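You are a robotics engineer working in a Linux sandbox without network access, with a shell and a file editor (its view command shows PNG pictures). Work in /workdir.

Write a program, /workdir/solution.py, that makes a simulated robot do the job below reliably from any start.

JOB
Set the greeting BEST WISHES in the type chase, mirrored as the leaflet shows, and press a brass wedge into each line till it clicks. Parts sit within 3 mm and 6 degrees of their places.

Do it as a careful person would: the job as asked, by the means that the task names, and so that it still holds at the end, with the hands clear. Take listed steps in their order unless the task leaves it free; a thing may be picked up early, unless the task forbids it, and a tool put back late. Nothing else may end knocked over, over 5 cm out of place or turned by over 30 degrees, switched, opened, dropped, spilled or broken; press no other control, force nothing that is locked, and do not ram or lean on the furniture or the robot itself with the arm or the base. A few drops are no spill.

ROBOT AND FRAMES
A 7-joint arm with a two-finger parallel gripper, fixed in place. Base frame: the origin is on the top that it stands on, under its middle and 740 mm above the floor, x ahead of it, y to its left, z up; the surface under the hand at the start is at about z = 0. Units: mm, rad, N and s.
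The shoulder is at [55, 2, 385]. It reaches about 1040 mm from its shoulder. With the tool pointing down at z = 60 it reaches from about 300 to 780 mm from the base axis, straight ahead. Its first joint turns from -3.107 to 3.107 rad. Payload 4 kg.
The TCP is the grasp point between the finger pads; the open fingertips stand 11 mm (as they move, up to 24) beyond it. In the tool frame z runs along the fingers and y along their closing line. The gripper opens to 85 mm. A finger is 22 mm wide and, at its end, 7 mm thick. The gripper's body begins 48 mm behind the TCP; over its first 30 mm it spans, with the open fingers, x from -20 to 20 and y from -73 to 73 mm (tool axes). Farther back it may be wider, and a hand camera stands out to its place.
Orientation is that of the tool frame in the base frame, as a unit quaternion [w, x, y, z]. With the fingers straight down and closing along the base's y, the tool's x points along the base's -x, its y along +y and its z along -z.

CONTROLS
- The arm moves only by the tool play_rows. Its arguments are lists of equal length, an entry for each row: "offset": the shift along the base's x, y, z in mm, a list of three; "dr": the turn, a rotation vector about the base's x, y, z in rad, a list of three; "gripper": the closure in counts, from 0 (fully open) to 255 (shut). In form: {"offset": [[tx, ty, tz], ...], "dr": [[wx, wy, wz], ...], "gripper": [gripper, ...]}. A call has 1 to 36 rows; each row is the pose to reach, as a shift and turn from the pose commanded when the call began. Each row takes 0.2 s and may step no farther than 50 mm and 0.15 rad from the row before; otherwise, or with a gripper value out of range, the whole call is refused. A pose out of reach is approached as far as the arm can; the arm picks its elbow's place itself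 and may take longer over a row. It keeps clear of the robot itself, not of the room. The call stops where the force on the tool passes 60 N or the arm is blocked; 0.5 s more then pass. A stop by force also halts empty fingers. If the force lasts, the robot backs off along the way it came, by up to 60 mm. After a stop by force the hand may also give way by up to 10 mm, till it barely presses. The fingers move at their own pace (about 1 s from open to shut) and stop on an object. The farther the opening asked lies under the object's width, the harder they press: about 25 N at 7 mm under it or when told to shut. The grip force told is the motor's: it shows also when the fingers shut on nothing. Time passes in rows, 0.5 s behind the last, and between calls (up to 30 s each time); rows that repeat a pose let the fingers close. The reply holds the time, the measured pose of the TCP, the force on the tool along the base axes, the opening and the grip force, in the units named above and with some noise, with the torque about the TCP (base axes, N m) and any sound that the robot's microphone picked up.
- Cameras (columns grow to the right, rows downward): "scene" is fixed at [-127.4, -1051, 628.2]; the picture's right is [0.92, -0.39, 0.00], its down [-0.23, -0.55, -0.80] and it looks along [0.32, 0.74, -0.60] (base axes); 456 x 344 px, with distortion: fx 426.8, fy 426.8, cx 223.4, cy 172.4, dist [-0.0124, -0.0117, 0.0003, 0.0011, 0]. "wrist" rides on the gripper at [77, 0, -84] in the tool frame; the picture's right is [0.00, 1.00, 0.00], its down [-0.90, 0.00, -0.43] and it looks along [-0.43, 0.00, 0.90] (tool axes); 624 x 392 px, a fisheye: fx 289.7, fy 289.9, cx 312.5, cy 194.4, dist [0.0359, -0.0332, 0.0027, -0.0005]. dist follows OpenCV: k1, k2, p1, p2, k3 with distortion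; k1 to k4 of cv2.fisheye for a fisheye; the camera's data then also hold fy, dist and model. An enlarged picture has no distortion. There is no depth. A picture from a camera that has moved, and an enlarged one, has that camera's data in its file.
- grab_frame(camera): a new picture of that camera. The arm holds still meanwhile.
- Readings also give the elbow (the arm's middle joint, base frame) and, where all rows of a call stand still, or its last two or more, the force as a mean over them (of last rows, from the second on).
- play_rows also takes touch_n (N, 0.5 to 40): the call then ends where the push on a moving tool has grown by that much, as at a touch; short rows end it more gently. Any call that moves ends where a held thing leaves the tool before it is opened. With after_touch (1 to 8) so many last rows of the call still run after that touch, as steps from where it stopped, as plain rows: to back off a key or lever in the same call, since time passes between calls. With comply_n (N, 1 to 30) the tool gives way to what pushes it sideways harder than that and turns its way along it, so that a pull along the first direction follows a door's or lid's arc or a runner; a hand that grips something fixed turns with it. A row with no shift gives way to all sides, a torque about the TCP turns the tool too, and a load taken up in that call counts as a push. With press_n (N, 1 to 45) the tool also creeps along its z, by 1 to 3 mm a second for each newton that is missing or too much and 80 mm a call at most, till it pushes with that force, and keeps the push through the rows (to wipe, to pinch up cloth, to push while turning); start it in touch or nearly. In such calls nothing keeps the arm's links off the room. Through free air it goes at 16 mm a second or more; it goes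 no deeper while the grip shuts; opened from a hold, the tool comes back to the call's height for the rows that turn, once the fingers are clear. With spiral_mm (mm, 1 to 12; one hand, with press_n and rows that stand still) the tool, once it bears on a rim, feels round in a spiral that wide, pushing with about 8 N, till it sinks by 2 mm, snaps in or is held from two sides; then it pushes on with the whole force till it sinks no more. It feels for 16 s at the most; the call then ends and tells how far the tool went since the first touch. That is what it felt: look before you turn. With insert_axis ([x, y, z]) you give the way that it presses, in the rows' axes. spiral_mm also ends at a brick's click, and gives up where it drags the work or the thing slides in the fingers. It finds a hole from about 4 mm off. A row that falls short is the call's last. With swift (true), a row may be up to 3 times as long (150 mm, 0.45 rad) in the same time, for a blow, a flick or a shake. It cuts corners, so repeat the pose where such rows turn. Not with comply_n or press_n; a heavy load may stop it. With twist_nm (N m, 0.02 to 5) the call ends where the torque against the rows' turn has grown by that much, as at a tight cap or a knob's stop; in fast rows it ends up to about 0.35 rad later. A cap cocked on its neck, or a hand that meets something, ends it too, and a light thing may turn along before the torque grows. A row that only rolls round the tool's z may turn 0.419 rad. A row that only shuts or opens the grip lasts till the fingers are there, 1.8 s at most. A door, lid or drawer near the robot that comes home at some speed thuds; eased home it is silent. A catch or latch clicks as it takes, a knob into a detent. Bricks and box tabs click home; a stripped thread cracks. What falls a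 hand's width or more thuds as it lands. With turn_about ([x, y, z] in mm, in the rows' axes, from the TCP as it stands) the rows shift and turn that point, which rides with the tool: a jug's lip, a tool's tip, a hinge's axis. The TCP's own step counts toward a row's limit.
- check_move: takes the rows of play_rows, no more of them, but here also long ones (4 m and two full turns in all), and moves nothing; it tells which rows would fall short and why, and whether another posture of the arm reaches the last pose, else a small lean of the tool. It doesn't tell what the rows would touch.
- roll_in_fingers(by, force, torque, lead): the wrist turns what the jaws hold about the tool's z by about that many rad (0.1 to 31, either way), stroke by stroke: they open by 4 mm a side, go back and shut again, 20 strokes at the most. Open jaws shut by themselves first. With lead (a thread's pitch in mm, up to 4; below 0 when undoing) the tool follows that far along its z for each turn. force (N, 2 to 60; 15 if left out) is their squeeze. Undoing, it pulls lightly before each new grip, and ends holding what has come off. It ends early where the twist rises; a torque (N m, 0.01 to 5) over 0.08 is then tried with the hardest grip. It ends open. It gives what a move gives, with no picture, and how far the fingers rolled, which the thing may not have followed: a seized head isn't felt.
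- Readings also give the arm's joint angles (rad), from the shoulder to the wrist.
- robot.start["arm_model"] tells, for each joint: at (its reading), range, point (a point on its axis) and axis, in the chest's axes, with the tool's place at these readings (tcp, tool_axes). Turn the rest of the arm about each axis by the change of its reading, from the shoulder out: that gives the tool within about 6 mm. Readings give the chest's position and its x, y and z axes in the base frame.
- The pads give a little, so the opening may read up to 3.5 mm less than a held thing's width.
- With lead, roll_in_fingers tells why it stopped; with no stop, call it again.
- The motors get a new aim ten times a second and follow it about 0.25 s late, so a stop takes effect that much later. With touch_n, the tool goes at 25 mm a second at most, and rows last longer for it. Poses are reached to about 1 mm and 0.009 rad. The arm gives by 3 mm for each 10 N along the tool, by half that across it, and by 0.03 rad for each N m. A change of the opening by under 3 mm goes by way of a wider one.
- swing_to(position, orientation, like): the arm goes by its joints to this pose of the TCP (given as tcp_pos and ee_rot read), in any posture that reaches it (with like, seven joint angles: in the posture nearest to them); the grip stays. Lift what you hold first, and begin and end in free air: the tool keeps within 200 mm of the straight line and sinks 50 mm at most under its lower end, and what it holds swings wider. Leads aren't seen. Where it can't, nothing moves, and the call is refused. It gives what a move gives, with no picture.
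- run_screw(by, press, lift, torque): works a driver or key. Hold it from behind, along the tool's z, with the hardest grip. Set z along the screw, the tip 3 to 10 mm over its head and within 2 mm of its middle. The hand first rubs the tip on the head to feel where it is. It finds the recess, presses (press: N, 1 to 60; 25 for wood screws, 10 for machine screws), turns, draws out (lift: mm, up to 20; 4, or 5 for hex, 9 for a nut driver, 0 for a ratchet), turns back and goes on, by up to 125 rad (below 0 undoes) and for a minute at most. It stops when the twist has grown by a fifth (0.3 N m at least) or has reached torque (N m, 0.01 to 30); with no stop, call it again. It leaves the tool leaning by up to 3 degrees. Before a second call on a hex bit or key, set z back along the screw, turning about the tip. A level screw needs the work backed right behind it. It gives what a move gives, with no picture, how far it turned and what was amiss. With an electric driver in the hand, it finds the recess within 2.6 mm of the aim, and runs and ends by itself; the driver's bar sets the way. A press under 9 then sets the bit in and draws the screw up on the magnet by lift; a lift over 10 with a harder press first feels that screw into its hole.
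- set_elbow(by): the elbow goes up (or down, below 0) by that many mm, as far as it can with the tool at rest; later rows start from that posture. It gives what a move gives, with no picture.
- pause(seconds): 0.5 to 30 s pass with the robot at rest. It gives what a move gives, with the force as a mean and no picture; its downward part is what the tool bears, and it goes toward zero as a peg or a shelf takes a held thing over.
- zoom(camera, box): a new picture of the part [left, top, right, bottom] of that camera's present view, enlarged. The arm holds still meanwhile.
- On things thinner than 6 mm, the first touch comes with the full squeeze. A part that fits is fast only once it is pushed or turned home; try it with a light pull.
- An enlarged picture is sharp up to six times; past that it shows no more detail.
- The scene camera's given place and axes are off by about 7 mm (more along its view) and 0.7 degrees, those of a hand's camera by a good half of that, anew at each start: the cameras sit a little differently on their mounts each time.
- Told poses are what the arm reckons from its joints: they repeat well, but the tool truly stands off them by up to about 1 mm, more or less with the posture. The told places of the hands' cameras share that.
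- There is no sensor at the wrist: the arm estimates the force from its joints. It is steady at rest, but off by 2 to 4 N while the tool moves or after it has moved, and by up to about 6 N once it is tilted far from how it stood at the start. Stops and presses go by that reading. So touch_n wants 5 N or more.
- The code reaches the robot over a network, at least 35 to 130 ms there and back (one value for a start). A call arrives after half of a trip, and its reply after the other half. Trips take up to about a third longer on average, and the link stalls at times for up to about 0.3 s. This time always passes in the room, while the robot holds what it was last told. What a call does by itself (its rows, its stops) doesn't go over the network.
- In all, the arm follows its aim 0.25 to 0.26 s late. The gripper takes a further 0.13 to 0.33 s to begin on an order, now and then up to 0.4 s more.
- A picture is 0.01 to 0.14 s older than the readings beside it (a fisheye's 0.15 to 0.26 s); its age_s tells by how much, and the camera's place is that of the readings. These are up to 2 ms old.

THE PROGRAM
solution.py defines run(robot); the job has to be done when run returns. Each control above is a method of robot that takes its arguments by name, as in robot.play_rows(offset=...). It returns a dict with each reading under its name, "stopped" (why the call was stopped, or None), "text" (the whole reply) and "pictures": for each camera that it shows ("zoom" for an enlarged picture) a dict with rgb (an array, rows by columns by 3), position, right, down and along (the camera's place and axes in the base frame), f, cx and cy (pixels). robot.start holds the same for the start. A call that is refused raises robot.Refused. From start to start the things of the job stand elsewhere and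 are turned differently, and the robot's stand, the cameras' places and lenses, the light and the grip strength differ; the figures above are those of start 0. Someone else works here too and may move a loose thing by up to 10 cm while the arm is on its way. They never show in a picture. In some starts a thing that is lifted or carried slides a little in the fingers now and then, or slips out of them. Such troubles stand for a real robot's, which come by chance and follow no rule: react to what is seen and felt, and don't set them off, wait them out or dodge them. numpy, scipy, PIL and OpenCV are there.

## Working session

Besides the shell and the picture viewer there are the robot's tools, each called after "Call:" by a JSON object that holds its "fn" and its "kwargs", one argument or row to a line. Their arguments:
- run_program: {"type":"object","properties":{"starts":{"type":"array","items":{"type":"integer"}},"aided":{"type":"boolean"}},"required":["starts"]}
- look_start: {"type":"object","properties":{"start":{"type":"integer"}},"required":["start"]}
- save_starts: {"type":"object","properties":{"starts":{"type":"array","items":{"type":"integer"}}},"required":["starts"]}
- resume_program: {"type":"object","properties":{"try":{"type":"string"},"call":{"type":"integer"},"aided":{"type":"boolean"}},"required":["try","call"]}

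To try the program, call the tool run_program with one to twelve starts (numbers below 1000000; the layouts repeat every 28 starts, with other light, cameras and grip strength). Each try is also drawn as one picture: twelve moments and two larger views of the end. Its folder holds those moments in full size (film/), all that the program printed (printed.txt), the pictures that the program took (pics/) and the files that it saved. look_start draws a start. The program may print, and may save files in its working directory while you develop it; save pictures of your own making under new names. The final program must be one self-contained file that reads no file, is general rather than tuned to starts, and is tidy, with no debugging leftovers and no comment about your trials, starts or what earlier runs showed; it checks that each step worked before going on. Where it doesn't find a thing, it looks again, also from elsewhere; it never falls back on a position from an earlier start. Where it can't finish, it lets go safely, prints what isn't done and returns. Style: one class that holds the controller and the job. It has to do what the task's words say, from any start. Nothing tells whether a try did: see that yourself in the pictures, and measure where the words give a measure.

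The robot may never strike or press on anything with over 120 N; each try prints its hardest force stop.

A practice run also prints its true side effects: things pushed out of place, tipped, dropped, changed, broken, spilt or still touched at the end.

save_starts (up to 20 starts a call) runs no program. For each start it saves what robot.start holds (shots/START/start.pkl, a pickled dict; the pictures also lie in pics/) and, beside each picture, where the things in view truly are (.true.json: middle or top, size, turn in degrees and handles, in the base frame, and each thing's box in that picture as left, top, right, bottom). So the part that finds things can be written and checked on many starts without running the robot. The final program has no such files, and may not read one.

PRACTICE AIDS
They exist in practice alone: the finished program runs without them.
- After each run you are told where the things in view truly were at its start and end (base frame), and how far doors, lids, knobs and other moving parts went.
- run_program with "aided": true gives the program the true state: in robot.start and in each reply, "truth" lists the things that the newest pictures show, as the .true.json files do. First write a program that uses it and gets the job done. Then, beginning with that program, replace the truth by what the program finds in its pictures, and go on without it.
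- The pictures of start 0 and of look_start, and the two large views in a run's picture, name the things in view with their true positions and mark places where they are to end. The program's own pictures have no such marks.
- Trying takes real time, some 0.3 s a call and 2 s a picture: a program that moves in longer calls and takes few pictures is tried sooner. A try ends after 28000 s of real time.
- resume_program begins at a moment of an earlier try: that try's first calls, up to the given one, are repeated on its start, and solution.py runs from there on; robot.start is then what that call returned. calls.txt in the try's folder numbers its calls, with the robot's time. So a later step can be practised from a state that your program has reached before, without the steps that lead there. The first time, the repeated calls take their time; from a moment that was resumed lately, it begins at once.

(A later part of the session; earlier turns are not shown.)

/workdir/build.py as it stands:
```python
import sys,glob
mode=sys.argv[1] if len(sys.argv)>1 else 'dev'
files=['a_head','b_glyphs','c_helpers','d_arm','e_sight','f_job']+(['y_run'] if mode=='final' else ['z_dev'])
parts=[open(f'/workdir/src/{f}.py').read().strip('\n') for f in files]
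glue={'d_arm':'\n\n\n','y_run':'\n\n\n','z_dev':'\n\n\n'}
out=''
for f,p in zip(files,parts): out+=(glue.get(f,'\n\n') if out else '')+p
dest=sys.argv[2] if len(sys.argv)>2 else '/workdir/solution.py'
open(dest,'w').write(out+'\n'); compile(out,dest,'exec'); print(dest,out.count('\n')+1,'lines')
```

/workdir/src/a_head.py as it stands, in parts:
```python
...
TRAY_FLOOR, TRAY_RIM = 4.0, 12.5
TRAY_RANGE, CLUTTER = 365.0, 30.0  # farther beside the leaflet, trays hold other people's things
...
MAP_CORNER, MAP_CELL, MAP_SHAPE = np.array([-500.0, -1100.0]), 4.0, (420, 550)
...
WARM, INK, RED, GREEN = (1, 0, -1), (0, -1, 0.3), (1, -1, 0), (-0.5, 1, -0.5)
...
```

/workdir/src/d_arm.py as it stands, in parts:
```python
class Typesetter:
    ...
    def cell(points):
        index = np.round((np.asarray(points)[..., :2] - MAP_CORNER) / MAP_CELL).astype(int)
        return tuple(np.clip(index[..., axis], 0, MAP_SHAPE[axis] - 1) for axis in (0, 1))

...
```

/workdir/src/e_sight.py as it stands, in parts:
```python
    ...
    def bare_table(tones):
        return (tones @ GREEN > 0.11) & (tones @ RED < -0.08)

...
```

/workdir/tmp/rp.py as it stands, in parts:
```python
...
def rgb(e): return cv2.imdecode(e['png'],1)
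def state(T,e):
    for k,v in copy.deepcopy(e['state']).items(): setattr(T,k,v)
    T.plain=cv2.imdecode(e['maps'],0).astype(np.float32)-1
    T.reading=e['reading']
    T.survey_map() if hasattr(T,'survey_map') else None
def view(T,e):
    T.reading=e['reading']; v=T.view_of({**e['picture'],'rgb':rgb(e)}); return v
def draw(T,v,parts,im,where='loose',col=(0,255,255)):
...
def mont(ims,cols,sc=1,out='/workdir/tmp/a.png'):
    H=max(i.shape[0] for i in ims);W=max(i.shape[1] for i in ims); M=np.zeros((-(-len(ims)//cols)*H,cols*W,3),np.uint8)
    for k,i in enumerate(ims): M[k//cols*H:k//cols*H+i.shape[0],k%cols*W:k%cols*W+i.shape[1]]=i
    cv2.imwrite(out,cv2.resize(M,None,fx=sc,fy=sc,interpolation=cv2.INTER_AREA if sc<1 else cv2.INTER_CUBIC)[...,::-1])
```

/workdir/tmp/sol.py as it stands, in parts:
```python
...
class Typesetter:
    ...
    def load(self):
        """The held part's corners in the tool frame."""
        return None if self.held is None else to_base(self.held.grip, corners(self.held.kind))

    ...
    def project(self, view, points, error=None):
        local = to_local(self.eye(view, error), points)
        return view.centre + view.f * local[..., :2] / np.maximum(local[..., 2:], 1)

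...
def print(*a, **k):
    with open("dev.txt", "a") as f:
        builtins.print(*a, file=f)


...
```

```bash
cd /workdir; sed -n 331,570p src/e_sight.py; cat src/c_helpers.py
```

```text
    # ---- The parts

    def make_stencils(self):
        """Every face at every turn, a mm to the cell: 1 for ink and -1 for wood."""
        stencils = []
        for kind, rings in self.polygons.items():
            face = np.zeros((164, 164), np.float32)
            for shape, weight in (([np.array(rectangle(WIDTHS[kind] / 2, DEPTH / 2))], -1), (rings, 1)):
                cv2.fillPoly(face, [np.round(4 * ring + 81.5).astype(int) for ring in shape], weight)
            for degrees in range(0, 360, 6):
                turn = cv2.getRotationMatrix2D((81.5, 81.5), -degrees, 1)
                stencils.append(cv2.resize(cv2.warpAffine(face, turn, face.shape), (41, 41),
                                           interpolation=cv2.INTER_AREA).ravel())
        return np.array(stencils)

    def part_edges(self, kind, eye, where="loose"):
        """The edges that the eye sees of a loose, a held or a set part; of a set one only its top."""
        if where == "set":
            edges = [loop(rectangle(WIDTHS[kind] / 2, DEPTH / 2), BODY, WARM, 1.2)]
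            edges[0][abs(edges[0][:, 4]) > 0.5, 6:] = ANY
        else:
            inset = SHADED_RIM if where == "held" else 0.0
            body = [(x - np.copysign(inset, x), np.clip(z, inset, BODY - inset)) for x, z in section(kind)]
            edges = list(prism_edges(body, DEPTH / 2 - inset, eye, WARM, 1.2))
        if kind != "wedge" and unit(eye - BODY * UP)[2] > 0.3:
            relief = self.reliefs[kind].copy()
            facing = (np.cross(relief[:, 3:6], UP) * (eye - relief[:, :3])).sum(1) > 0
            relief[facing, 2] = BODY
            edges.append(relief)
        return np.vstack(edges)

    def agreement(self, view, part, hidden, where="loose"):
        """How well the colours inside a part's outline agree with its wood, brass and ink."""
        points = corners(part.kind, relief=False)
        if where == "set":
            points = points[points[:, 2] == BODY]
        pixels = self.project(view, to_base(part.pose, points))
        scale = self.scale(view, middle(part))
        low = np.maximum(pixels.min(0) - 3 * scale, 0).astype(int)
        high = np.maximum(pixels.max(0) + 3 * scale, 0).astype(int)
        window = np.s_[low[1]:high[1], low[0]:high[0]]
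        if not hidden[window].size:
            return 0.0
        body, brass, ink = self.materials(view.tones[window])
        solid, raised = hull_mask(body.shape, pixels - low), np.zeros(body.shape, np.uint8)
        for height in np.linspace(BODY, BODY + RELIEF, 2 + int(2 * scale)):
            rings = [self.project(view, to_base(part.pose, np.insert(ring, 2, height, 1))) - low
                     for ring in self.polygons.get(part.kind, ())]
            cv2.fillPoly(raised, [np.round(8 * ring).astype(np.int32) for ring in rings], 1, shift=3)
        raised = raised.astype(bool)
        if to_local(part.pose, self.eye(view)[:3, 3])[2] < BODY:
            raised &= ~solid
        agree = np.where(raised, ink, (body + brass) / 2 if part.kind == "wedge" else body - brass / 4)
        heights = to_base(part.pose, points)[:, 2]
        top = hull_mask(body.shape, pixels[heights > heights.max() - 8] - low)
        weights = np.where(top | raised, 1, 0.4 * solid)
        seen = weights * ~hidden[window]
        return float((agree * seen).sum() / max(seen.sum(), 0.7 * weights.sum(), 1))

    def fit_part(self, view, guess, doubt, reaches, hidden, axes=None, where="loose"):
        """The part as fitted to the picture from a guess, with a score from 0 to 1."""
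        axes = moved(np.eye(4) if axes is None else axes, 0)
        axes[:3, 3] = middle(guess)
        pose, share = self.align(view, guess.pose, lambda eye: self.part_edges(guess.kind, eye, where),
                                 doubt, reaches, hidden, axes)
        part = Record(kind=guess.kind, pose=pose)
        part.share, part.agree = share, self.agreement(view, part, hidden, where)
        part.score = float(np.sqrt(share) * part.agree)
        if where == "loose":
            part.score -= 0.04 * max(0.0, abs(self.gap_below(part)) - 2.5)
        return part

    def face_guesses(self, view, blob, floor):
        """Standing blocks whose faces best match some place in the blob."""
        height = floor + BODY + RELIEF / 2
        spread = self.on_plane(view, np.argwhere(blob)[::5, ::-1], height)
        axes = [np.arange(low - 20, high + 21) for low, high in zip(spread.min(0), spread.max(0))]
        points = np.stack(np.broadcast_arrays(*np.meshgrid(axes[0], axes[1]), height), -1)
        pixels = self.project(view, points)
        body, _, ink = self.materials(view.tones)
        inside = sample(hull_mask(blob.shape, np.argwhere(blob)[:, ::-1]).view(np.uint8), pixels)
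        blur = max(0.3, 0.35 * self.scale(view, spread[0]))
        dark = sample(cv2.GaussianBlur(view.tones @ np.float32(INK), (0, 0), blur), pixels)
        dark = np.clip(4 * (dark - cv2.GaussianBlur(dark, (0, 0), 3)), -1, 1)
        face = (sample(cv2.GaussianBlur(ink - body, (0, 0), blur), pixels) + dark) / 2 * grow(inside, 3)
        places = np.argwhere(grow(inside, -2)[20:-20, 20:-20])
        if not len(places):
            return []
        windows = np.lib.stride_tricks.sliding_window_view(face, (41, 41))[tuple(places.T)]
        gains = windows.reshape(len(places), -1) @ self.stencils.T - 0.25 * abs(self.stencils).sum(1)
        gains = gains.reshape(len(places), len(self.polygons), -1)
        guesses = []
        for index in np.argsort(-gains.max((0, 2)))[:3]:
            place, turn = np.unravel_index(gains[:, index].argmax(), gains[:, index].shape)
            foot = np.r_[points[tuple(places[place] + 20)][:2], floor]
            kind = list(self.polygons)[index]
            guesses += [Record(kind=kind, pose=frame(foot, (np.radians(6 * turn) + flip) * UP))
                        for flip in ((0, np.pi) if kind in ("S", "H") else (0,))]
        return guesses

    def shape_guesses(self, view, blob, floor, kinds, sides):
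        """Parts of these kinds, resting on these sides, whose outline is most like the blob's."""
        eye, height = self.eye(view)[:3, 3], floor + BODY / 2
        outline = self.on_plane(view, cv2.convexHull(np.argwhere(blob)[:, ::-1].astype(np.int32))[:, 0], height)
        directions = level(np.linspace(0, 2 * np.pi, 24, endpoint=False))
        support = (outline @ directions.T).max(0)
        centre = 2 * support @ directions / len(directions) + floor * UP
        turns = np.array([frame(turn=yaw * UP) for yaw in np.radians(np.arange(0, 360, 5))])
        guesses = []
        for kind, side in itertools.product(kinds, sides):
            rest = resting(kind, frame(turn=side), np.zeros(3))
            points = to_base(rest, corners(kind, False)) @ turns[:, :3, :3].transpose(0, 2, 1) + centre
            shadow = eye + (points - eye) * (height - eye[2]) / (points[..., 2:] - eye[2])
            gaps = support - (shadow @ directions.T).max(1)
            shifts = 2 * gaps @ directions / len(directions)
            errors = np.sqrt(((gaps - shifts @ directions.T) ** 2).mean(1))
            for index in np.flatnonzero((errors <= np.roll(errors, 1)) & (errors < np.roll(errors, -1))):
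                pose = moved(turns[index] @ rest, centre + shifts[index])
                guesses.append((errors[index], Record(kind=kind, pose=pose)))
        guesses.sort(key=lambda entry: entry[0])
        return [guess for error, guess in guesses[:4 * len(sides) * len(kinds)] if error < 2.5]

    def identify(self, view, blob, hidden):
        """The part that best explains the blob or a piece of it, if any does."""
        centre = self.on_plane(view, np.argwhere(blob).mean(0)[::-1], BODY * 0.7)
        floors = self.floors(centre)
        known = [part for part in self.parts if part.kind and self.offside(view, middle(part), centre) < 15]
        guesses = list(known)
        for floor in floors:
            guesses += self.face_guesses(view, blob, floor)
            guesses += self.shape_guesses(view, blob, floor, ["wedge"], SIDES[:1])[:2]
        fits = [self.fit_part(view, guess, RESTING, (2.5, 1.3, 0.8), hidden) for guess in guesses]
        expected = [fit for fit in fits[:len(known)] if fit.pose[2, 2] < 0.9]
        for sides, doubt in ((SIDES[1:], RESTING), (np.vstack([SIDES, LEANS]), LEANING)):
            if self.dropped and max([fit.score for fit in fits], default=0) < SURE + 0.04:
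                guesses = sorted(fits, key=lambda fit: -fit.score)[:2]
                for floor in floors:
                    guesses += self.shape_guesses(view, blob, floor, sorted(self.dropped), sides)
                fits += [self.fit_part(view, guess, doubt, (4, 2.5, 1.3, 0.8), hidden) for guess in guesses]
        fits = [fit for fit in fits if fit.score > LIKELY - 0.1]
        if not fits:
            return None
        best = max(fits, key=lambda fit: fit.score + 0.08 * any(fit is other for other in expected)
                   - 0.5 * self.share_around(view, fit, blob, hidden))
        if len(floors) == 1:
            best = self.onto_floor(view, best, hidden)
        return best if best.score > LIKELY else None

    def share_around(self, view, part, mask, hidden, foot=False):
        """How much of a narrow band around the part, or around its foot, the mask fills."""
        points = to_base(part.pose, corners(part.kind))
        cover, scale = self.cover(view, points), self.scale(view, middle(part))
        if foot:
            points[:, 2] = points[:, 2].min()
        band = grow(self.cover(view, points), 4 * scale) & ~grow(cover, 1.5 * scale) & ~hidden
        return (band & mask).sum() / max(band.sum(), 1)

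    def onto_floor(self, view, part, hidden):
        """The part fitted anew on the table if that shows beside its foot, else in a tray."""
        on_table = self.share_around(view, part, self.bare_table(view.tones), hidden, foot=True) > 0.15
        rise = (0 if on_table else TRAY_FLOOR) - to_base(part.pose, corners(part.kind))[:, 2].min()
        if not 0.3 < abs(rise) < 6:
            return part
        ray = self.eye(view)[:3, 3] - middle(part)
        guess = Record(kind=part.kind, pose=moved(part.pose, ray * rise / ray[2]))
        return self.fit_part(view, guess, RESTING, (1.3, 0.8), hidden)

    def observe(self, view):
        """Brings the list of loose parts up to date with what the picture shows of them."""
        self.tint_glare(view)
        hidden, scale = self.hidden(view, self.solids(view)), self.scale(view)
        warm = (view.tones @ WARM > 0.28) & ~hidden & ~self.bare_chase(view)
        warm = grow(grow(grow(warm, 2.8 * scale), -4.8 * scale), 2 * scale)
        near_hidden, found = grow(hidden, 2), []
        for _ in range(40):
            count, labels, stats, _ = cv2.connectedComponentsWithStats(warm.view(np.uint8))
            if count < 2 or stats[1:, cv2.CC_STAT_AREA].max() < 110 * scale ** 2:
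                break
            blob = labels == 1 + stats[1:, cv2.CC_STAT_AREA].argmax()
            spread = self.on_plane(view, np.argwhere(blob)[:, ::-1], BODY / 2)
            small = np.ptp(spread, axis=0).max() < 130
            part = self.identify(view, blob, hidden) if small else None
            if part:
                cover = self.cover(view, to_base(part.pose, corners(part.kind)))
                if (cover & hidden).sum() < 0.12 * cover.sum() and (cover & blob).any():
                    found.append(part)
                    warm = grow(grow(warm & ~grow(cover, scale), -2.5 * scale), 2.5 * scale)
                    continue
            if small and not (blob & near_hidden).any():
                centre, size, degrees = cv2.minAreaRect(spread[:, :2].astype(np.float32))
                extent = np.array([(-size[0] / 2, -size[1] / 2, 0), (size[0] / 2, size[1] / 2, 30)])
                found.append(Record(kind=None, extent=extent, score=0.0,
                                    pose=frame((*centre, 0), np.radians(degrees) * UP)))
            warm &= ~blob
        self.merge(view, found, hidden)

    def merge(self, view, found, hidden):
        """Known parts give way to those found, and go where the picture shows that they are gone."""
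        kept = []
        for part in self.parts:
            points = to_base(part.pose, corners(part.kind) if part.kind else part.extent)
            same = [new for new in found if self.offside(view, middle(new), middle(part)) < 12]
            if same and part.kind and not same[0].kind and self.agreement(view, part, hidden) > 0.6:
                found = [new for new in found if new is not same[0]]
                kept.append(part)
            elif not same:
                covered = sample(hidden.view(np.uint8), self.project(view, points)).mean()
                if covered > 0.25 or part.kind and self.agreement(view, part, hidden) > 0.4:
                    kept.append(part)
        self.parts = kept + found

    def see_hold(self):
        """Measures how the part sits in the fingers. Tells whether the picture shows it."""
        guess = Record(kind=self.held.kind, pose=self.tool() @ self.held.grip)
        view = self.zoom(middle(guess), 30)
        clear, best = np.zeros(view.shape, bool), None
        shifts = grid((0, -5, 5, -10, 10), (0,), (0, 5, 10, -5), (0,), (0, -0.3, 0.3, -0.6, 0.6), (0,))
        for shift in sorted(shifts, key=lambda x: length(x * (1, 0, 1, 0, 15, 0))):
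            guess.pose = view.tool @ changed(self.held.grip, shift, frame(18 * UP))
            fit = self.fit_part(view, guess, (3, 0.7, 3, 0.004, 0.12, 0.004), (4, 2, 1, 0.5), clear,
                                view.tool, "held")
            if best is None or fit.share > best.share:
                best = fit
            if best.share > 0.68:
                break
        if best.share > 0.55:
            self.held.grip = np.linalg.inv(view.tool) @ best.pose
        return best.share > 0.55

    def see_seat(self, view, slot, seat):
        """The part of a slot as the picture shows it, fitted from where it should sit."""
        guess = Record(kind=slot.kind, pose=self.chase @ seat)
        return self.fit_part(view, guess, (2, 0.5, 0.5, 0.01, 0.01, 0.02), (2.5, 1.2, 0.6),
                             self.hidden(view), self.chase, "set")

# Turns that lean it half-way between two of its sides.
LEANS = np.array([(angle * x, angle * y, 0) for angle in np.radians((30, 60, 120, 150))
                  for x, y in ((1, 0), (-1, 0), (0, 1), (0, -1))])

UP = np.array([0.0, 0.0, 1.0])


def frame(place=(0, 0, 0), turn=(0, 0, 0)):
    """The pose with this place and this rotation vector."""
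    pose = np.eye(4)
    pose[:3, :3] = cv2.Rodrigues(np.array(turn, float))[0]
    pose[:3, 3] = place
    return pose


def moved(pose, shift, turn=(0, 0, 0)):
    """The pose shifted along the base axes and turned about its own origin."""
    result = frame(pose[:3, 3] + shift, turn)
    result[:3, :3] = result[:3, :3] @ pose[:3, :3]
    return result


def difference(goal, pose):
    """The shift and the rotation vector that take the pose to the goal."""
    turn = Rotation.from_matrix(goal[:3, :3] @ pose[:3, :3].T).as_rotvec()
    return np.r_[goal[:3, 3] - pose[:3, 3], turn]


def upright(pose):
    """The pose put level on the table."""
    return frame(pose[:3, 3] * (1, 1, 0), heading(pose[:3, 0]) * UP)


def to_base(pose, points):
    return np.asarray(points, float) @ pose[:3, :3].T + pose[:3, 3]


def to_local(pose, points):
    return (np.asarray(points, float) - pose[:3, 3]) @ pose[:3, :3]


def tool_poses(states):
    """Poses for rows of x, y, z, yaw, tilt, roll; a tilt points the fingers to the camera's side."""
    states = np.atleast_2d(states)
    poses = np.tile(np.eye(4), (len(states), 1, 1))
    angles = states[:, 3:] * (1, -1, 1) + (0, 0, np.pi)
    poses[:, :3, :3] = Rotation.from_euler("ZYX", angles).as_matrix()
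    poses[:, :3, 3] = states[:, :3]
    return poses


def tool_state(pose):
    yaw, pitch, roll = Rotation.from_matrix(pose[:3, :3]).as_euler("ZYX")
    return np.r_[pose[:3, 3], yaw, -pitch, wrap(roll - np.pi)]


def wrap(angle):
    return (angle + np.pi) % (2 * np.pi) - np.pi


def heading(vectors):
    return np.arctan2(vectors[..., 1], vectors[..., 0])


def level(angles):
    """Level unit vectors with these headings."""
    return np.stack([np.cos(angles), np.sin(angles), np.zeros_like(angles)], -1)


def length(vectors):
    return np.sqrt((np.asarray(vectors) ** 2).sum(-1))


def unit(vectors):
    return vectors / np.maximum(length(vectors), 1e-9)[..., None]


def grid(*axes):
    """All combinations of the values, one in each row."""
    return np.array(list(itertools.product(*axes)), float)


def box_distance(points, low, high):
    """Signed distance of the points from a box along the axes."""
    over = np.maximum(np.subtract(low, points), np.subtract(points, high))
    return length(np.maximum(over, 0)) + np.minimum(over.max(-1), 0)


def fingertip(opening):
    """How far the fingertips stand beyond the TCP."""
    return np.sqrt(57.0 ** 2 - (opening / 2 - 5.6) ** 2) - 32.6


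def section(kind):
    """A part's body cut along the line, as an anticlockwise polygon of x and z."""
    half = WIDTHS[kind] / 2
    if kind != "wedge":
        return rectangle(half, BODY / 2, BODY / 2)
    foot = half - TAPER_INSET
    return ((-foot, 0), (foot, 0), (half, TAPER_HEIGHT), (half, BODY), (-half, BODY),
            (-half, TAPER_HEIGHT))


def corners(kind, relief=True):
    points = [(x, y, z) for x, z in section(kind) for y in (-DEPTH / 2, DEPTH / 2)]
    if relief and kind != "wedge":
        half = WIDTHS[kind] / 2 - 2
        points += [(x, y, BODY + RELIEF) for x, y in rectangle(half, DEPTH / 2 - 2.5)]
    return np.array(points, float)


def resting(kind, turn, place):
    """The pose of a part that is turned like this pose and rests with its middle over the place."""
    points = to_base(turn, corners(kind))
    over = np.r_[to_base(turn, (0, 0, BODY / 2))[:2], points[:, 2].min()]
    return moved(turn, place - over)


def middle(part):
    return to_base(part.pose, (0, 0, BODY / 2))


def sample(image, pixels):
    """The image's values at these (column, row) places."""
    pixels = np.asarray(pixels, np.float32)
    table = pixels.reshape(-1, pixels.shape[-2], 2)
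    values = cv2.remap(image, table, None, cv2.INTER_LINEAR, borderMode=cv2.BORDER_REPLICATE)
    return values.reshape(pixels.shape[:-1] + image.shape[2:])


def disc(radius):
    size = 2 * int(round(radius)) + 1
    return cv2.getStructuringElement(cv2.MORPH_ELLIPSE, (size, size))


def grow(mask, radius):
    """The mask widened by so many cells, or narrowed if that is below 0."""
    change = cv2.dilate if radius > 0 else cv2.erode
    return change(mask.astype(np.uint8), disc(abs(radius))).astype(bool)


def hull_mask(shape, pixels):
    mask = np.zeros(shape[:2], np.uint8)
    hull = cv2.convexHull(np.round(np.clip(pixels, -2e4, 2e4)).astype(np.int32))
    return cv2.fillConvexPoly(mask, hull, 1).astype(bool)


def edge(start, end, colour, spacing):
    """Rows of place, direction and colour weights along an edge that has its inside to the left."""
    start, end = np.array(start, float), np.array(end, float)
    count = max(2, int(length(end - start) / spacing))
    inset = min(0.3, 1.0 / length(end - start))
    places = start + np.linspace(inset, 1 - inset, count)[:, None] * (end - start)
    return np.hstack([places, np.tile(np.r_[unit(end - start), colour], (count, 1))])


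def loop(polygon, height, colour, spacing):
    """The edges of a level polygon that runs anticlockwise."""
    points = [(x, y, height) for x, y in polygon]
    return np.vstack([edge(a, b, colour, spacing) for a, b in zip(points, points[1:] + points[:1])])


def rectangle(half_x, half_y, y=0.0):
    return (-half_x, y - half_y), (half_x, y - half_y), (half_x, y + half_y), (-half_x, y + half_y)


def prism_edges(polygon, half_depth, eye, colour, spacing):
    """The outline and the inner edges that an eye sees of a polygon of x and z drawn out along y."""
    front = [(x, -half_depth, z) for x, z in polygon]
    back = [(x, half_depth, z) for x, z in polygon]
    faces = [front, back[::-1]]
    faces += [[front[i], front[i - 1], back[i - 1], back[i]] for i in range(len(front))]
    sides = []
    for face in faces:
        a, b, c = np.array(face[:3], float)
        if unit(np.cross(b - a, c - b)) @ unit(eye - a) > 0.02:
            sides += zip(face, face[1:] + face[:1])
    outline = [edge(a, b, colour, spacing) for a, b in sides if (b, a) not in sides]
    inner = [edge(a, b, ANY, spacing) for a, b in sides if (b, a) in sides and a < b]
    return np.vstack(outline), np.vstack(inner + [np.empty((0, 9))])


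def relief_edges(ring, hole):
    """Edges, evenly spaced, round one ring of a raised face."""
    if (cv2.contourArea(ring.astype(np.float32), oriented=True) < 0) != hole:
        ring = ring[::-1]
    ring = np.insert(np.vstack([ring, ring[:1]]), 2, BODY + RELIEF, 1)
    legs = np.diff(ring, axis=0)
    starts = np.r_[0, np.cumsum(length(legs))]
    steps = np.arange(0.5, starts[-1], 1.0)
    index = np.searchsorted(starts, steps) - 1
    directions = unit(legs[index])
    places = ring[index] + directions * (steps - starts[index])[:, None]
    return np.hstack([places, directions, np.tile(INK, (len(steps), 1))])


def solve(misses, guess, doubt, noise):
    """The change, near 0 within its doubt, that makes the misses small; far misses count little."""
    values = misses(guess)
    if not len(values):
        return guess
    slopes = np.stack([misses(guess + probe) - values for probe in np.diag(doubt) / 100], 1) * 100
    step = np.zeros(len(doubt))
    for _ in range(8):
        weighted = slopes.T * min(1, 20 * len(doubt) / len(values) / 2)
        weighted = weighted / (noise ** 2 + (values + slopes @ step) ** 2)
        step = -np.linalg.solve(weighted @ slopes + np.eye(len(doubt)),
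                                weighted @ values + guess / doubt)
    return guess + step * doubt


def changed(pose, change, axes):
    """The pose shifted and turned by the six numbers of a change, given in a frame of axes."""
    return axes @ frame(change[:3], change[3:]) @ np.linalg.inv(axes) @ pose


def ramp(values, low, high):
    return np.clip((values - low) / (high - low), 0, 1)
```

```bash
cd /workdir; cat tmp/show.sh; cat tmp/rp.py; cut -c1-220 runs/020_start2/dev.txt | uniq | head -120
```

```text
#!/bin/bash
# unusual lines of the dev logs
for d in "$@"; do echo "== $d"; grep -v -E 'calibrate True|\] leaflet .* 6.0$|pick .* cost [0-3]\.[0-9] |None snap.*set_part|Both lines|put_down (flower|wedge|[A-Z])$|  seat [A-Z] .* 0\.[6-9][0-9]* 0\.[6-9][0-9]*$|seat wedge \[-?[012]\..* 0\.[89][0-9]* (0\.[89][0-9]*|1.0)$|unwound \[[^]]*, 1\.2[0-9]*, [^],]*\]|\] parts ' /workdir/runs/$d/dev.txt | sed -E "s/\['step', //; s/'//g" | cut -c1-175 | head -${N:-40}; done
"""offline replay helpers"""
import sys,pickle,time,copy,glob,json,numpy as np,cv2
sys.path.insert(0,'/workdir/tmp')
from sol import *
from sol import _p as P_,_r as R_
from builtins import print
lay=pickle.load(open('/workdir/tmp/layouts.pkl','rb'))
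def kind(n): return 'wedge' if 'wedge' in n else 'flower' if 'flower' in n else n.split()[1].upper()
def truth(s): return [Record(kind=kind(t['name']),pose=frame(np.r_[t['centre'][:2],t['foot_top_z'][0]],np.radians(t['yaw'])*UP),score=1) for t in lay[s%28][2] if 'block' in t['name'] or 'wedge' in t['name']]
def load(run):
    d='/workdir/runs/'+run; L=[]
    with open(d+'/views.pkl','rb') as f:
        while True:
            try: L.append(pickle.load(f))
            except EOFError: break
    class R:
        Refused=KeyError
        start=pickle.load(open(d+'/start.pkl','rb'))
    return Typesetter(R),L
def rgb(e): return cv2.imdecode(e['png'],1)
def state(T,e):
    for k,v in copy.deepcopy(e['state']).items(): setattr(T,k,v)
    T.plain=cv2.imdecode(e['maps'],0).astype(np.float32)-1
    T.reading=e['reading']
    T.survey_map() if hasattr(T,'survey_map') else None
def view(T,e):
    T.reading=e['reading']; v=T.view_of({**e['picture'],'rgb':rgb(e)}); return v
def draw(T,v,parts,im,where='loose',col=(0,255,255)):
    im=im.copy()
    for p in parts:
        c=T.project(v,middle(p))
        if not (0<c[0]<624 and 0<c[1]<624): continue
        cv2.putText(im,f"{p.kind} {getattr(p,'score',0):.2f}",(int(c[0])+14,int(c[1])-14),0,.4,(255,0,0),1)
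        if not p.kind: continue
        e=T.part_edges(p.kind,to_local(p.pose,T.eye(v)[:3,3]),where)
        if T.scale(v,middle(p))>2.5:
            for u in T.project(v,to_base(p.pose,e[:,:3])): cv2.circle(im,tuple(np.round(u*4).astype(int)),3,col,-1,cv2.LINE_AA,2)
    return im
def mont(ims,cols,sc=1,out='/workdir/tmp/a.png'):
    H=max(i.shape[0] for i in ims);W=max(i.shape[1] for i in ims); M=np.zeros((-(-len(ims)//cols)*H,cols*W,3),np.uint8)
    for k,i in enumerate(ims): M[k//cols*H:k//cols*H+i.shape[0],k%cols*W:k%cols*W+i.shape[1]]=i
    cv2.imwrite(out,cv2.resize(M,None,fx=sc,fy=sc,interpolation=cv2.INTER_AREA if sc<1 else cv2.INTER_CUBIC)[...,::-1])
[19s #6] calibrate True [3.06, 2.6, 6.52] [0.22, 0.31, 0.16] [173.0, -419.1, -0.1] yaw 27.6 tilt 0.0 balance [0.1, -0.04, 0.0]
[24s #7] leaflet [390.1, -275.8, 0.0] yaw -93.0 tilt 0.0 -> [384.5, -301.5, -0.0] yaw -93.0 tilt 0.0 6.0
[59s #55] parts wedge:0.60 None:0.00 I:0.74 W:0.74 wedge:0.74 B:0.78 E:0.73 flower:0.74 R:0.78 S:0.73 None:0.00 E:0.71 T:0.76 H:0.73 wedge:0.78 None:0.00 A:0.68 None:0.00 S:0.65 flower:0.64 S:0.64 None:0.00
[59s #55] CORRUPT flower
Setback: the flower is not where it was
[80s #61] pick flower [20.6, -345.3, -0.2] yaw -83.2 tilt 0.3 score 0.83 cost 0.8 open 40 tool [-83.0, -0.0, -0.0]
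[106s #65] pick B [189.9, -755.1, -0.1] yaw 45.8 tilt 0.3 score 0.8 cost 4.7 open 35 tool [-44.0, 20.0, 0.0]
[112s #65] put_down B
[119s #68]   ! stopped in row 3: touch None F [1.5, 0.4, 2.2] at [235.8, -517.0, 33.1] w 18.8  ['step', 'put_down', 'put_down', 'glide']
[130s #69] pick B [240.8, -519.0, -0.1] yaw 60.2 tilt 0.2 score 0.8 cost 0.4 open 40 tool [-120.0, -0.0, 0.0]
[155s #73] pick E [68.5, -571.5, -0.2] yaw -107.7 tilt 0.3 score 0.8 cost 0.3 open 40 tool [-108.0, -0.0, 0.0]
[177s #76] CORRUPT chase
[196s #77] pick wedge [297.4, -434.0, -0.3] yaw -143.1 tilt 0.1 score 0.83 cost 4.0 open 30 tool [-53.0, -0.0, 0.0]
[202s #77] put_down wedge
[202s #78]   hold True [-2.1, 0.2, 2.1] [-0.0, 0.1, 0.1] w 14.0
[208s #80]   ! stopped in row 2: touch None F [-0.3, 0.9, 1.3] at [261.1, -541.8, 42.3] w 14.0  ['step', 'put_down', 'put_down', 'glide']
[227s #81] pick E [344.8, -451.5, -0.1] yaw -152.2 tilt 0.1 score 0.76 cost 4.2 open 40 tool [28.0, -0.0, 0.0]
[233s #81] put_down E
[259s #85]   chase True [-85.7, 17.2, 1.0] [0.0, 0.1, -14.4]
Setback: the hand finds no room at the W
[268s #90] pick S [3.8, -421.6, -0.1] yaw -117.1 tilt 0.1 score 0.76 cost 0.4 open 40 tool [-117.0, -0.0, -0.0]
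[290s #93] CORRUPT T
Setback: the T is not where it was
[310s #98] unwind [-0.161, 0.258, 0.503, 2.229, 0.019, 0.52, -0.688]
[320s #98] unwound [-1.576, 0.298, 0.019, 1.6, -0.007, 1.241, 0.012] [53.4, -421.7, 376.0]
Setback: there is no clear way
[341s #100] pick T [254.2, -243.8, 3.9] yaw 78.4 tilt 0.3 score 0.79 cost 1.0 open 40 tool [-102.0, -0.0, 0.0]
Setback: the flower is not where it was
[376s #108] pick flower [19.9, -674.1, -0.2] yaw 63.8 tilt 0.2 score 0.8 cost 0.2 open 40 tool [-116.0, -0.0, 0.0]
[400s #112]   seat S [0.2, 0.3, -0.3] [0.0, 0.0, -0.0] 0.75 0.68
[406s #113] pick wedge [267.9, -538.6, 0.1] yaw -149.7 tilt 0.1 score 0.74 cost 0.3 open 40 tool [-150.0, 0.0, -0.0]
[414s #115]   hold True [5.5, 0.1, -8.9] [-0.0, 0.5, 0.1] w 23.9
[414s #115] put_down wedge
[427s #119] pick wedge [19.0, -441.2, -0.2] yaw 75.4 tilt 0.3 score 0.89 cost 0.2 open 40 tool [-105.0, -0.0, -0.0]
[443s #121]   ! None snap F [-4.3, 1.8, 9.4] at [106.3, -429.1, 45.5] w 23.9  ['step', 'set_part', 'push_home', 'glide']
[446s #122]   seat wedge [-2.5, -0.0, 1.0] [-0.1, 1.1, -0.4] 0.93 0.99
[452s #123] pick W [316.7, -384.9, -0.1] yaw -88.4 tilt 0.1 score 0.81 cost 0.2 open 40 tool [-88.0, -0.0, 0.0]
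[474s #126] CORRUPT I
Setback: the I is not where it was
[494s #133] pick I [478.0, -621.8, -0.1] yaw 49.5 tilt 0.1 score 0.84 cost 4.7 open 28 tool [-40.0, 20.0, 0.0]
[500s #133] put_down I
[509s #136]   ! stopped in row 1: touch None F [0.2, -0.8, 4.6] at [253.6, -281.3, 42.3] w 12.0  ['step', 'put_down', 'put_down', 'glide']
[522s #137] unwind [-1.028, 0.684, -0.089, 2.187, -2.929, -0.276, 2.588]
[541s #137] unwound [-1.562, 0.298, 0.04, 1.602, -0.017, 1.241, 0.014] [53.6, -421.7, 375.8]
Setback: the I is not where it was
[545s #143] search I
[552s #149] unwind [-1.384, 0.744, -0.065, 1.751, 0.199, 0.452, -0.394]
[560s #149] unwound [-1.583, 0.298, 0.012, 1.602, -0.005, 1.239, 0.005] [53.5, -421.5, 375.8]
[577s #157] unwind [-2.759, 0.368, 0.555, 2.152, -3.039, -1.011, 0.63]
[602s #157] unwound [-1.559, 0.297, 0.038, 1.606, -0.009, 1.237, 0.009] [53.4, -421.2, 375.2]
Setback: the I is not where it was
[658s #218] search I
Setback: the I is not where it was
[702s #251] search I
Setback: no I is found
[800s #321] search I
[829s #329]   chase True [6.6, 790.7, -0.0] [-0.0, -0.0, -117.8]
[841s #338]   chase True [703.4, 366.7, -2.1] [-0.0, 0.0, 116.3]
Setback: no I is found
[926s #390] search I
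Setback: no I is found
[1055s #468] search I
Setback: no I is found
[1172s #554]   seat S [0.1, 0.4, -0.3] [0.2, 0.0, -0.1] 0.76 0.55
[1172s #554]   seat T [0.1, 0.4, 0.2] [0.2, 0.3, -0.4] 0.76 0.74
[1172s #554]   seat flower [0.0, -0.3, -0.1] [0.3, 0.1, -0.1] 0.76 0.66
Not done: the I in line 2 is not in its place
Not done: the S in line 2 is not in its place
Not done: the H in line 2 is not in its place
Not done: the E in line 2 is not in its place
Not done: the S in line 2 is not in its place
Not done: the wedge in line 2 is not in its place
[1172s #554] END setbacks 53 open 6 cpu 161
```

```bash
cd /workdir; python3 build.py dev tmp/sol.py; cat > tmp/t20.py <<'E'
from rp import *
T,L=load('020_start2')
for i in range(132,146): print(i,L[i]['by'][-4:],R_(L[i]['reading']['tcp_pos']))
ims=[]
for i in (134,135,136,137,138,139):
    state(T,L[i]); v=view(T,L[i]); im=rgb(L[i]).copy()
    im=draw(T,v,T.parts,im)
    c=T.project(v,np.array([[253.6,-281.3,4.0]]))[0]; cv2.circle(im,tuple(np.round(c).astype(int)),4,(255,0,255),-1)
    ims.append(im)
mont(ims,3,0.8)
E
cd tmp; python3 t20.py
```

```text
tmp/sol.py 2052 lines
132 ['attempt', 'step', 'fetch', 'fetch'] [460.6, -606.4, 77.1]
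133 ['put_down', 'put_down', 'see_hold', 'see_hold'] [473.5, -618.6, 74.8]
134 ['attempt', 'step', 'put_down', 'put_down'] [255.2, -280.3, 77.0]
135 ['put_down', 'put_down', 'see_hold', 'see_hold'] [255.2, -280.3, 77.0]
136 ['attempt', 'step', 'fetch', 'fetch'] [261.0, -287.1, 99.6]
137 ['fetch', 'fetch', 'scan', 'look'] [260.2, -225.5, 254.5]
138 ['step', 'fetch', 'fetch', 'scan'] [260.2, -225.5, 254.5]
139 ['step', 'fetch', 'fetch', 'scan'] [260.2, -225.5, 254.5]
140 ['step', 'fetch', 'fetch', 'scan'] [260.2, -225.5, 254.5]
141 ['step', 'fetch', 'fetch', 'scan'] [260.2, -225.5, 254.5]
142 ['step', 'fetch', 'fetch', 'scan'] [260.2, -225.5, 254.5]
143 ['search', 'search', 'scan', 'look'] [250.1, -247.6, 149.4]
144 ['choose_part', 'search', 'search', 'scan'] [250.1, -247.6, 149.4]
145 ['search', 'search', 'scan', 'look'] [169.7, -524.9, 141.9]
```

View /workdir/tmp/a.png

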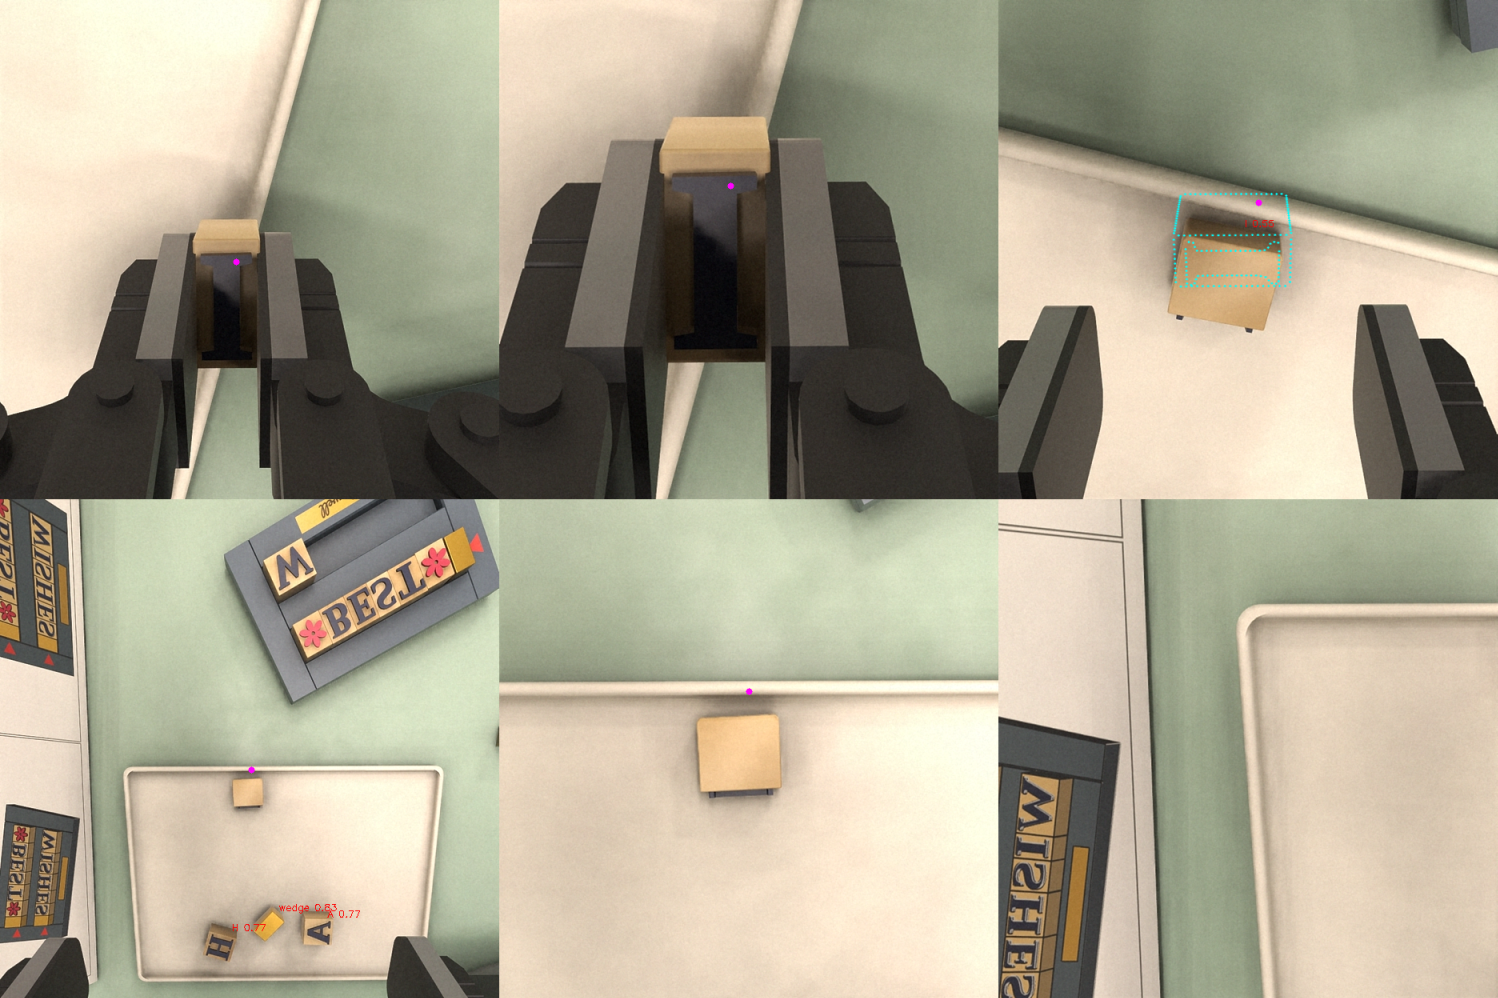

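```bash
cd /workdir; cat > tmp/t20.py <<'E'
from rp import *
T,L=load('020_start2')
ims=[]
for i in (55,100,133,):
    state(T,L[i])
    im=np.zeros(MAP_SHAPE+(3,),np.uint8)
    im[T.plain>0]=(0,160,0); im[T.plain<0]=(200,200,200)
    im2=np.zeros_like(im); im2[T.ground==0]=(0,160,0); im2[T.ground==TRAY_FLOOR]=(200,200,200); im2[T.ground==TRAY_RIM]=(90,90,200); im2[T.ground==CLUTTER]=(200,0,0)
    for m in (im,im2):
        c=T.cell(np.array([253.6,-281.3])); cv2.circle(m,(int(c[1]),int(c[0])),2,(255,0,255),-1)
        ims.append(m[80:280,60:300])
mont(ims,2,2.2)
E
cd tmp; python3 t20.py
```

```text
(no output)
```

View /workdir/tmp/a.png

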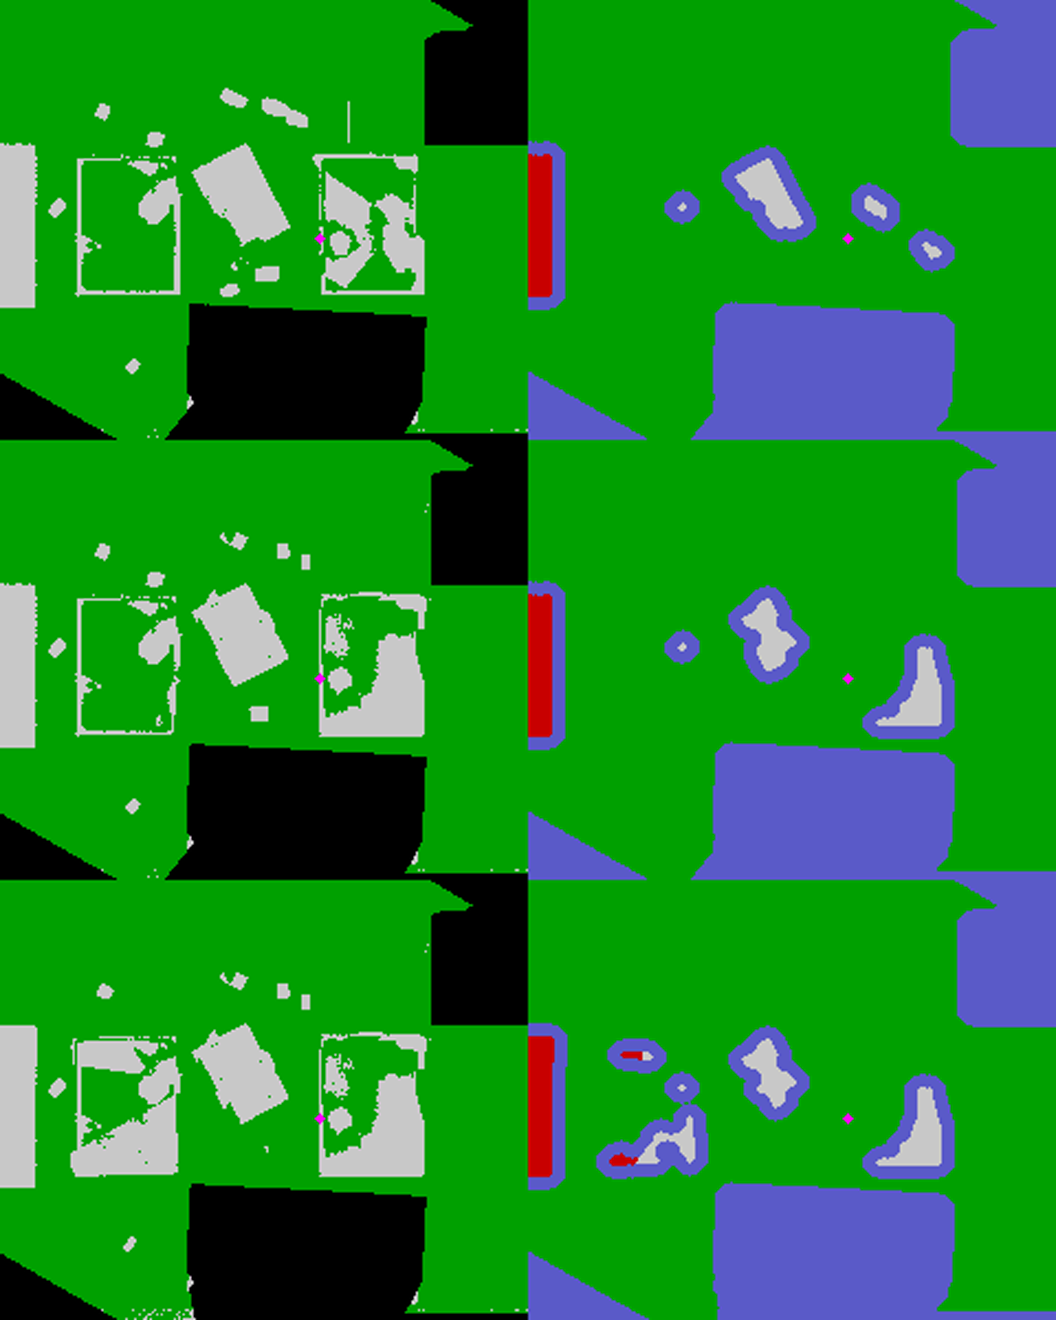

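```bash
cd /workdir; cat > tmp/t20.py <<'E'
from rp import *
T,L=load('020_start2')
ims=[]
idx=[i for i in range(0,56) if L[i]['by'][-1]=='look' and 'scan' in L[i]['by']]
print(idx)
for i in idx[:6]:
    state(T,L[i]); v=view(T,L[i]); im=rgb(L[i]).copy()
    t=cv2.blur(v.tones,(3,3))
    ims.append(im)
    g=np.clip((t@GREEN)*700+20,0,255).astype(np.uint8); r=np.clip(-(t@RED)*700+20,0,255).astype(np.uint8)
    ims.append(np.dstack([r,g,T.bare_table(t)*np.uint8(255)]))
mont(ims,4,0.6)
E
cd tmp; python3 t20.py
```

```text
[7, 14, 25, 38, 45, 51]
```

View /workdir/tmp/a.png

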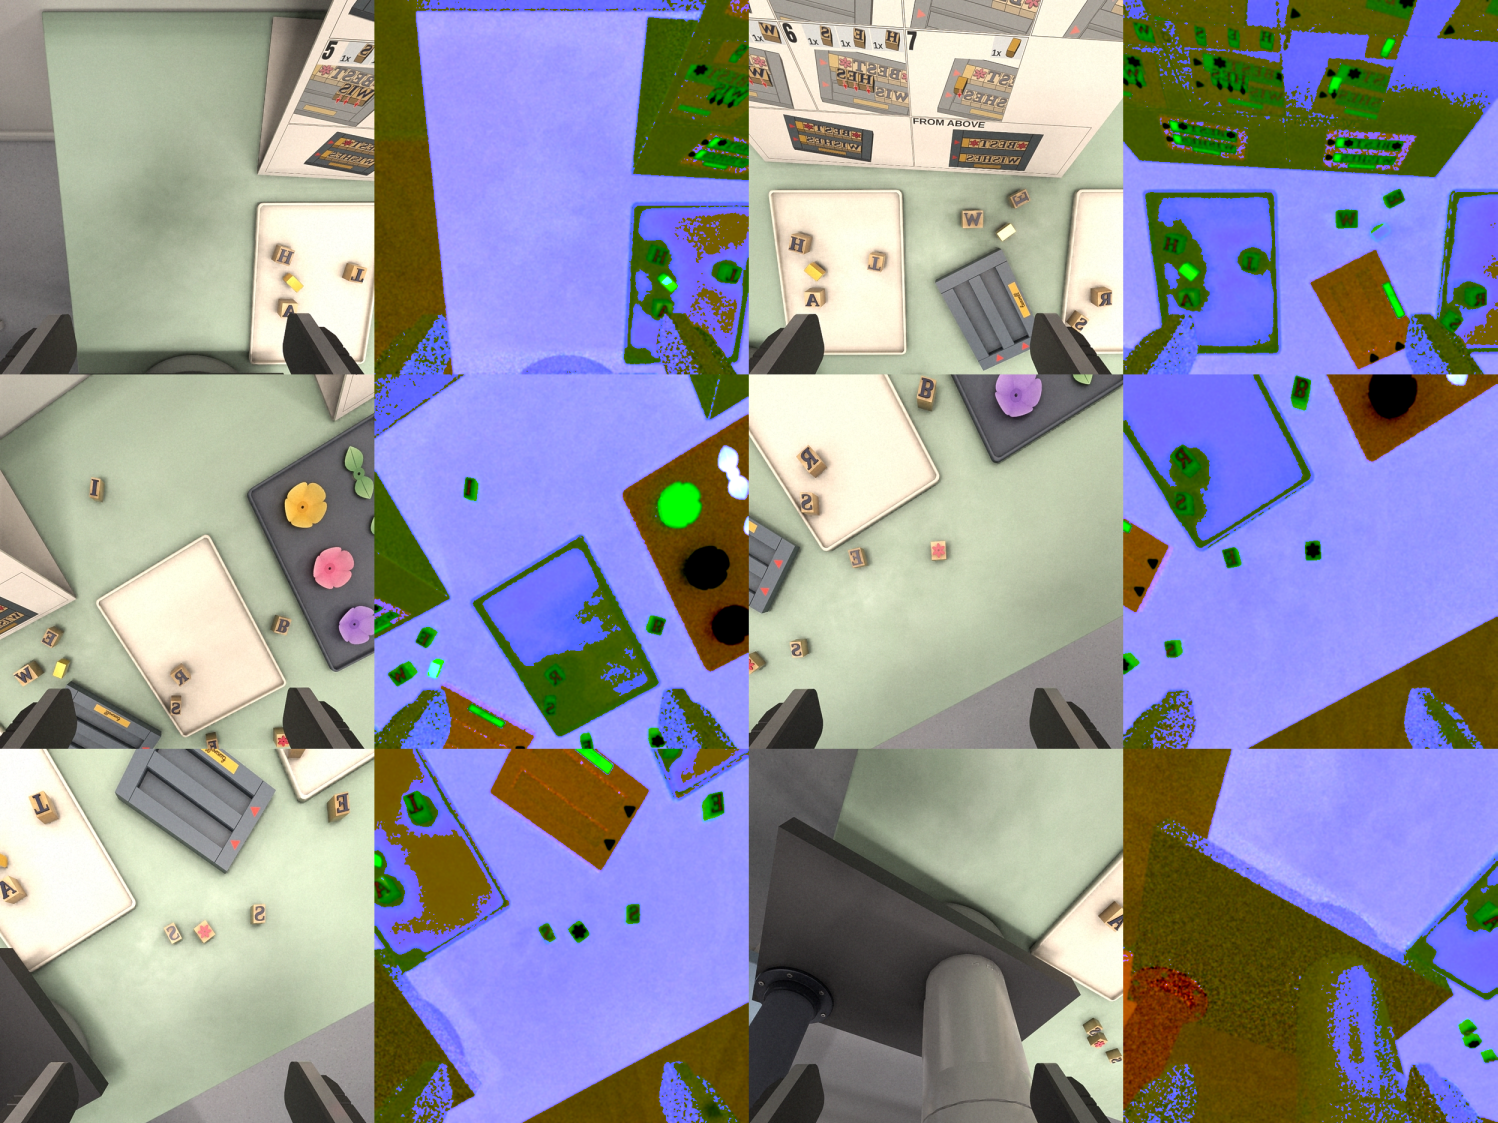

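```bash
cd /workdir; ls runs; python3 - <<'E'
import pickle
lay=pickle.load(open('/workdir/tmp/layouts.pkl','rb'))
for t in lay[2][2]:
    if 'block' not in t['name']: print(t)
E
grep -h calibrate runs/*/dev.txt | sed 's/.*balance//' | sort | uniq -c
```

```text
002_start1
004_start1
005_start1
006_start24
007_start23
008_start23
009_start11
009_start3
009_start7
009_start9
010_start16
010_start19
010_start21
010_start25
010_start27
010_start35
011_start1
011_start23
012_start11
012_start19
012_start24
012_start27
013_start24
014_start11
014_start24
015_start11
016_start24
017_start31
017_start37
017_start44
017_start49
017_start53
017_start63
018_start44
019_start44
020_start2
020_start4
{'name': 'type chase', 'centre': [173.0, -420.0, 10.0], 'size': [169.0, 110.0, 19.0], 'yaw': 28.0, 'tilt': 0, 'foot_top_z': [0.0, 19.0], 'box': [148, -126, 341, 34]}
{'name': 'brass wedge', 'centre': [240.0, -153.0, 15.0], 'size': [14.0, 24.0, 21.0], 'yaw': 137.0, 'tilt': 0, 'foot_top_z': [4.0, 25.0], 'box': [469, -7, 500, 24]}
{'name': 'brass wedge', 'centre': [298.0, -435.0, 11.0], 'size': [14.0, 24.0, 21.0], 'yaw': 37.0, 'tilt': 0, 'foot_top_z': [0.0, 21.0], 'box': [231, 27, 259, 52]}
{'name': 'greeting leaflet', 'centre': [482.0, -308.0, 133.0], 'size': [420.0, 193.0, 265.0], 'yaw': -93.0, 'tilt': 0, 'foot_top_z': [0.0, 265.0], 'box': [93, 121, 600, 388]}
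      1  [-0.0, -0.07, 0.0]
      1  [-0.0, -0.08, 0.0]
      1  [-0.0, -0.09, 0.0]
      1  [-0.01, -0.08, 0.0]
      1  [-0.02, -0.07, 0.0]
      1  [-0.02, -0.08, 0.0]
      1  [-0.05, -0.11, 0.0]
      1  [-0.06, -0.09, 0.0]
      1  [-0.07, -0.1, 0.0]
      2  [-0.07, -0.12, 0.0]
      1  [0.01, -0.06, 0.0]
      1  [0.02, -0.06, 0.0]
      1  [0.02, -0.08, 0.0]
      1  [0.06, -0.03, 0.0]
      2  [0.07, -0.03, 0.0]
      1  [0.07, -0.04, 0.0]
      2  [0.09, -0.02, 0.0]
      1  [0.09, -0.03, 0.0]
      1  [0.1, -0.04, 0.0]
```

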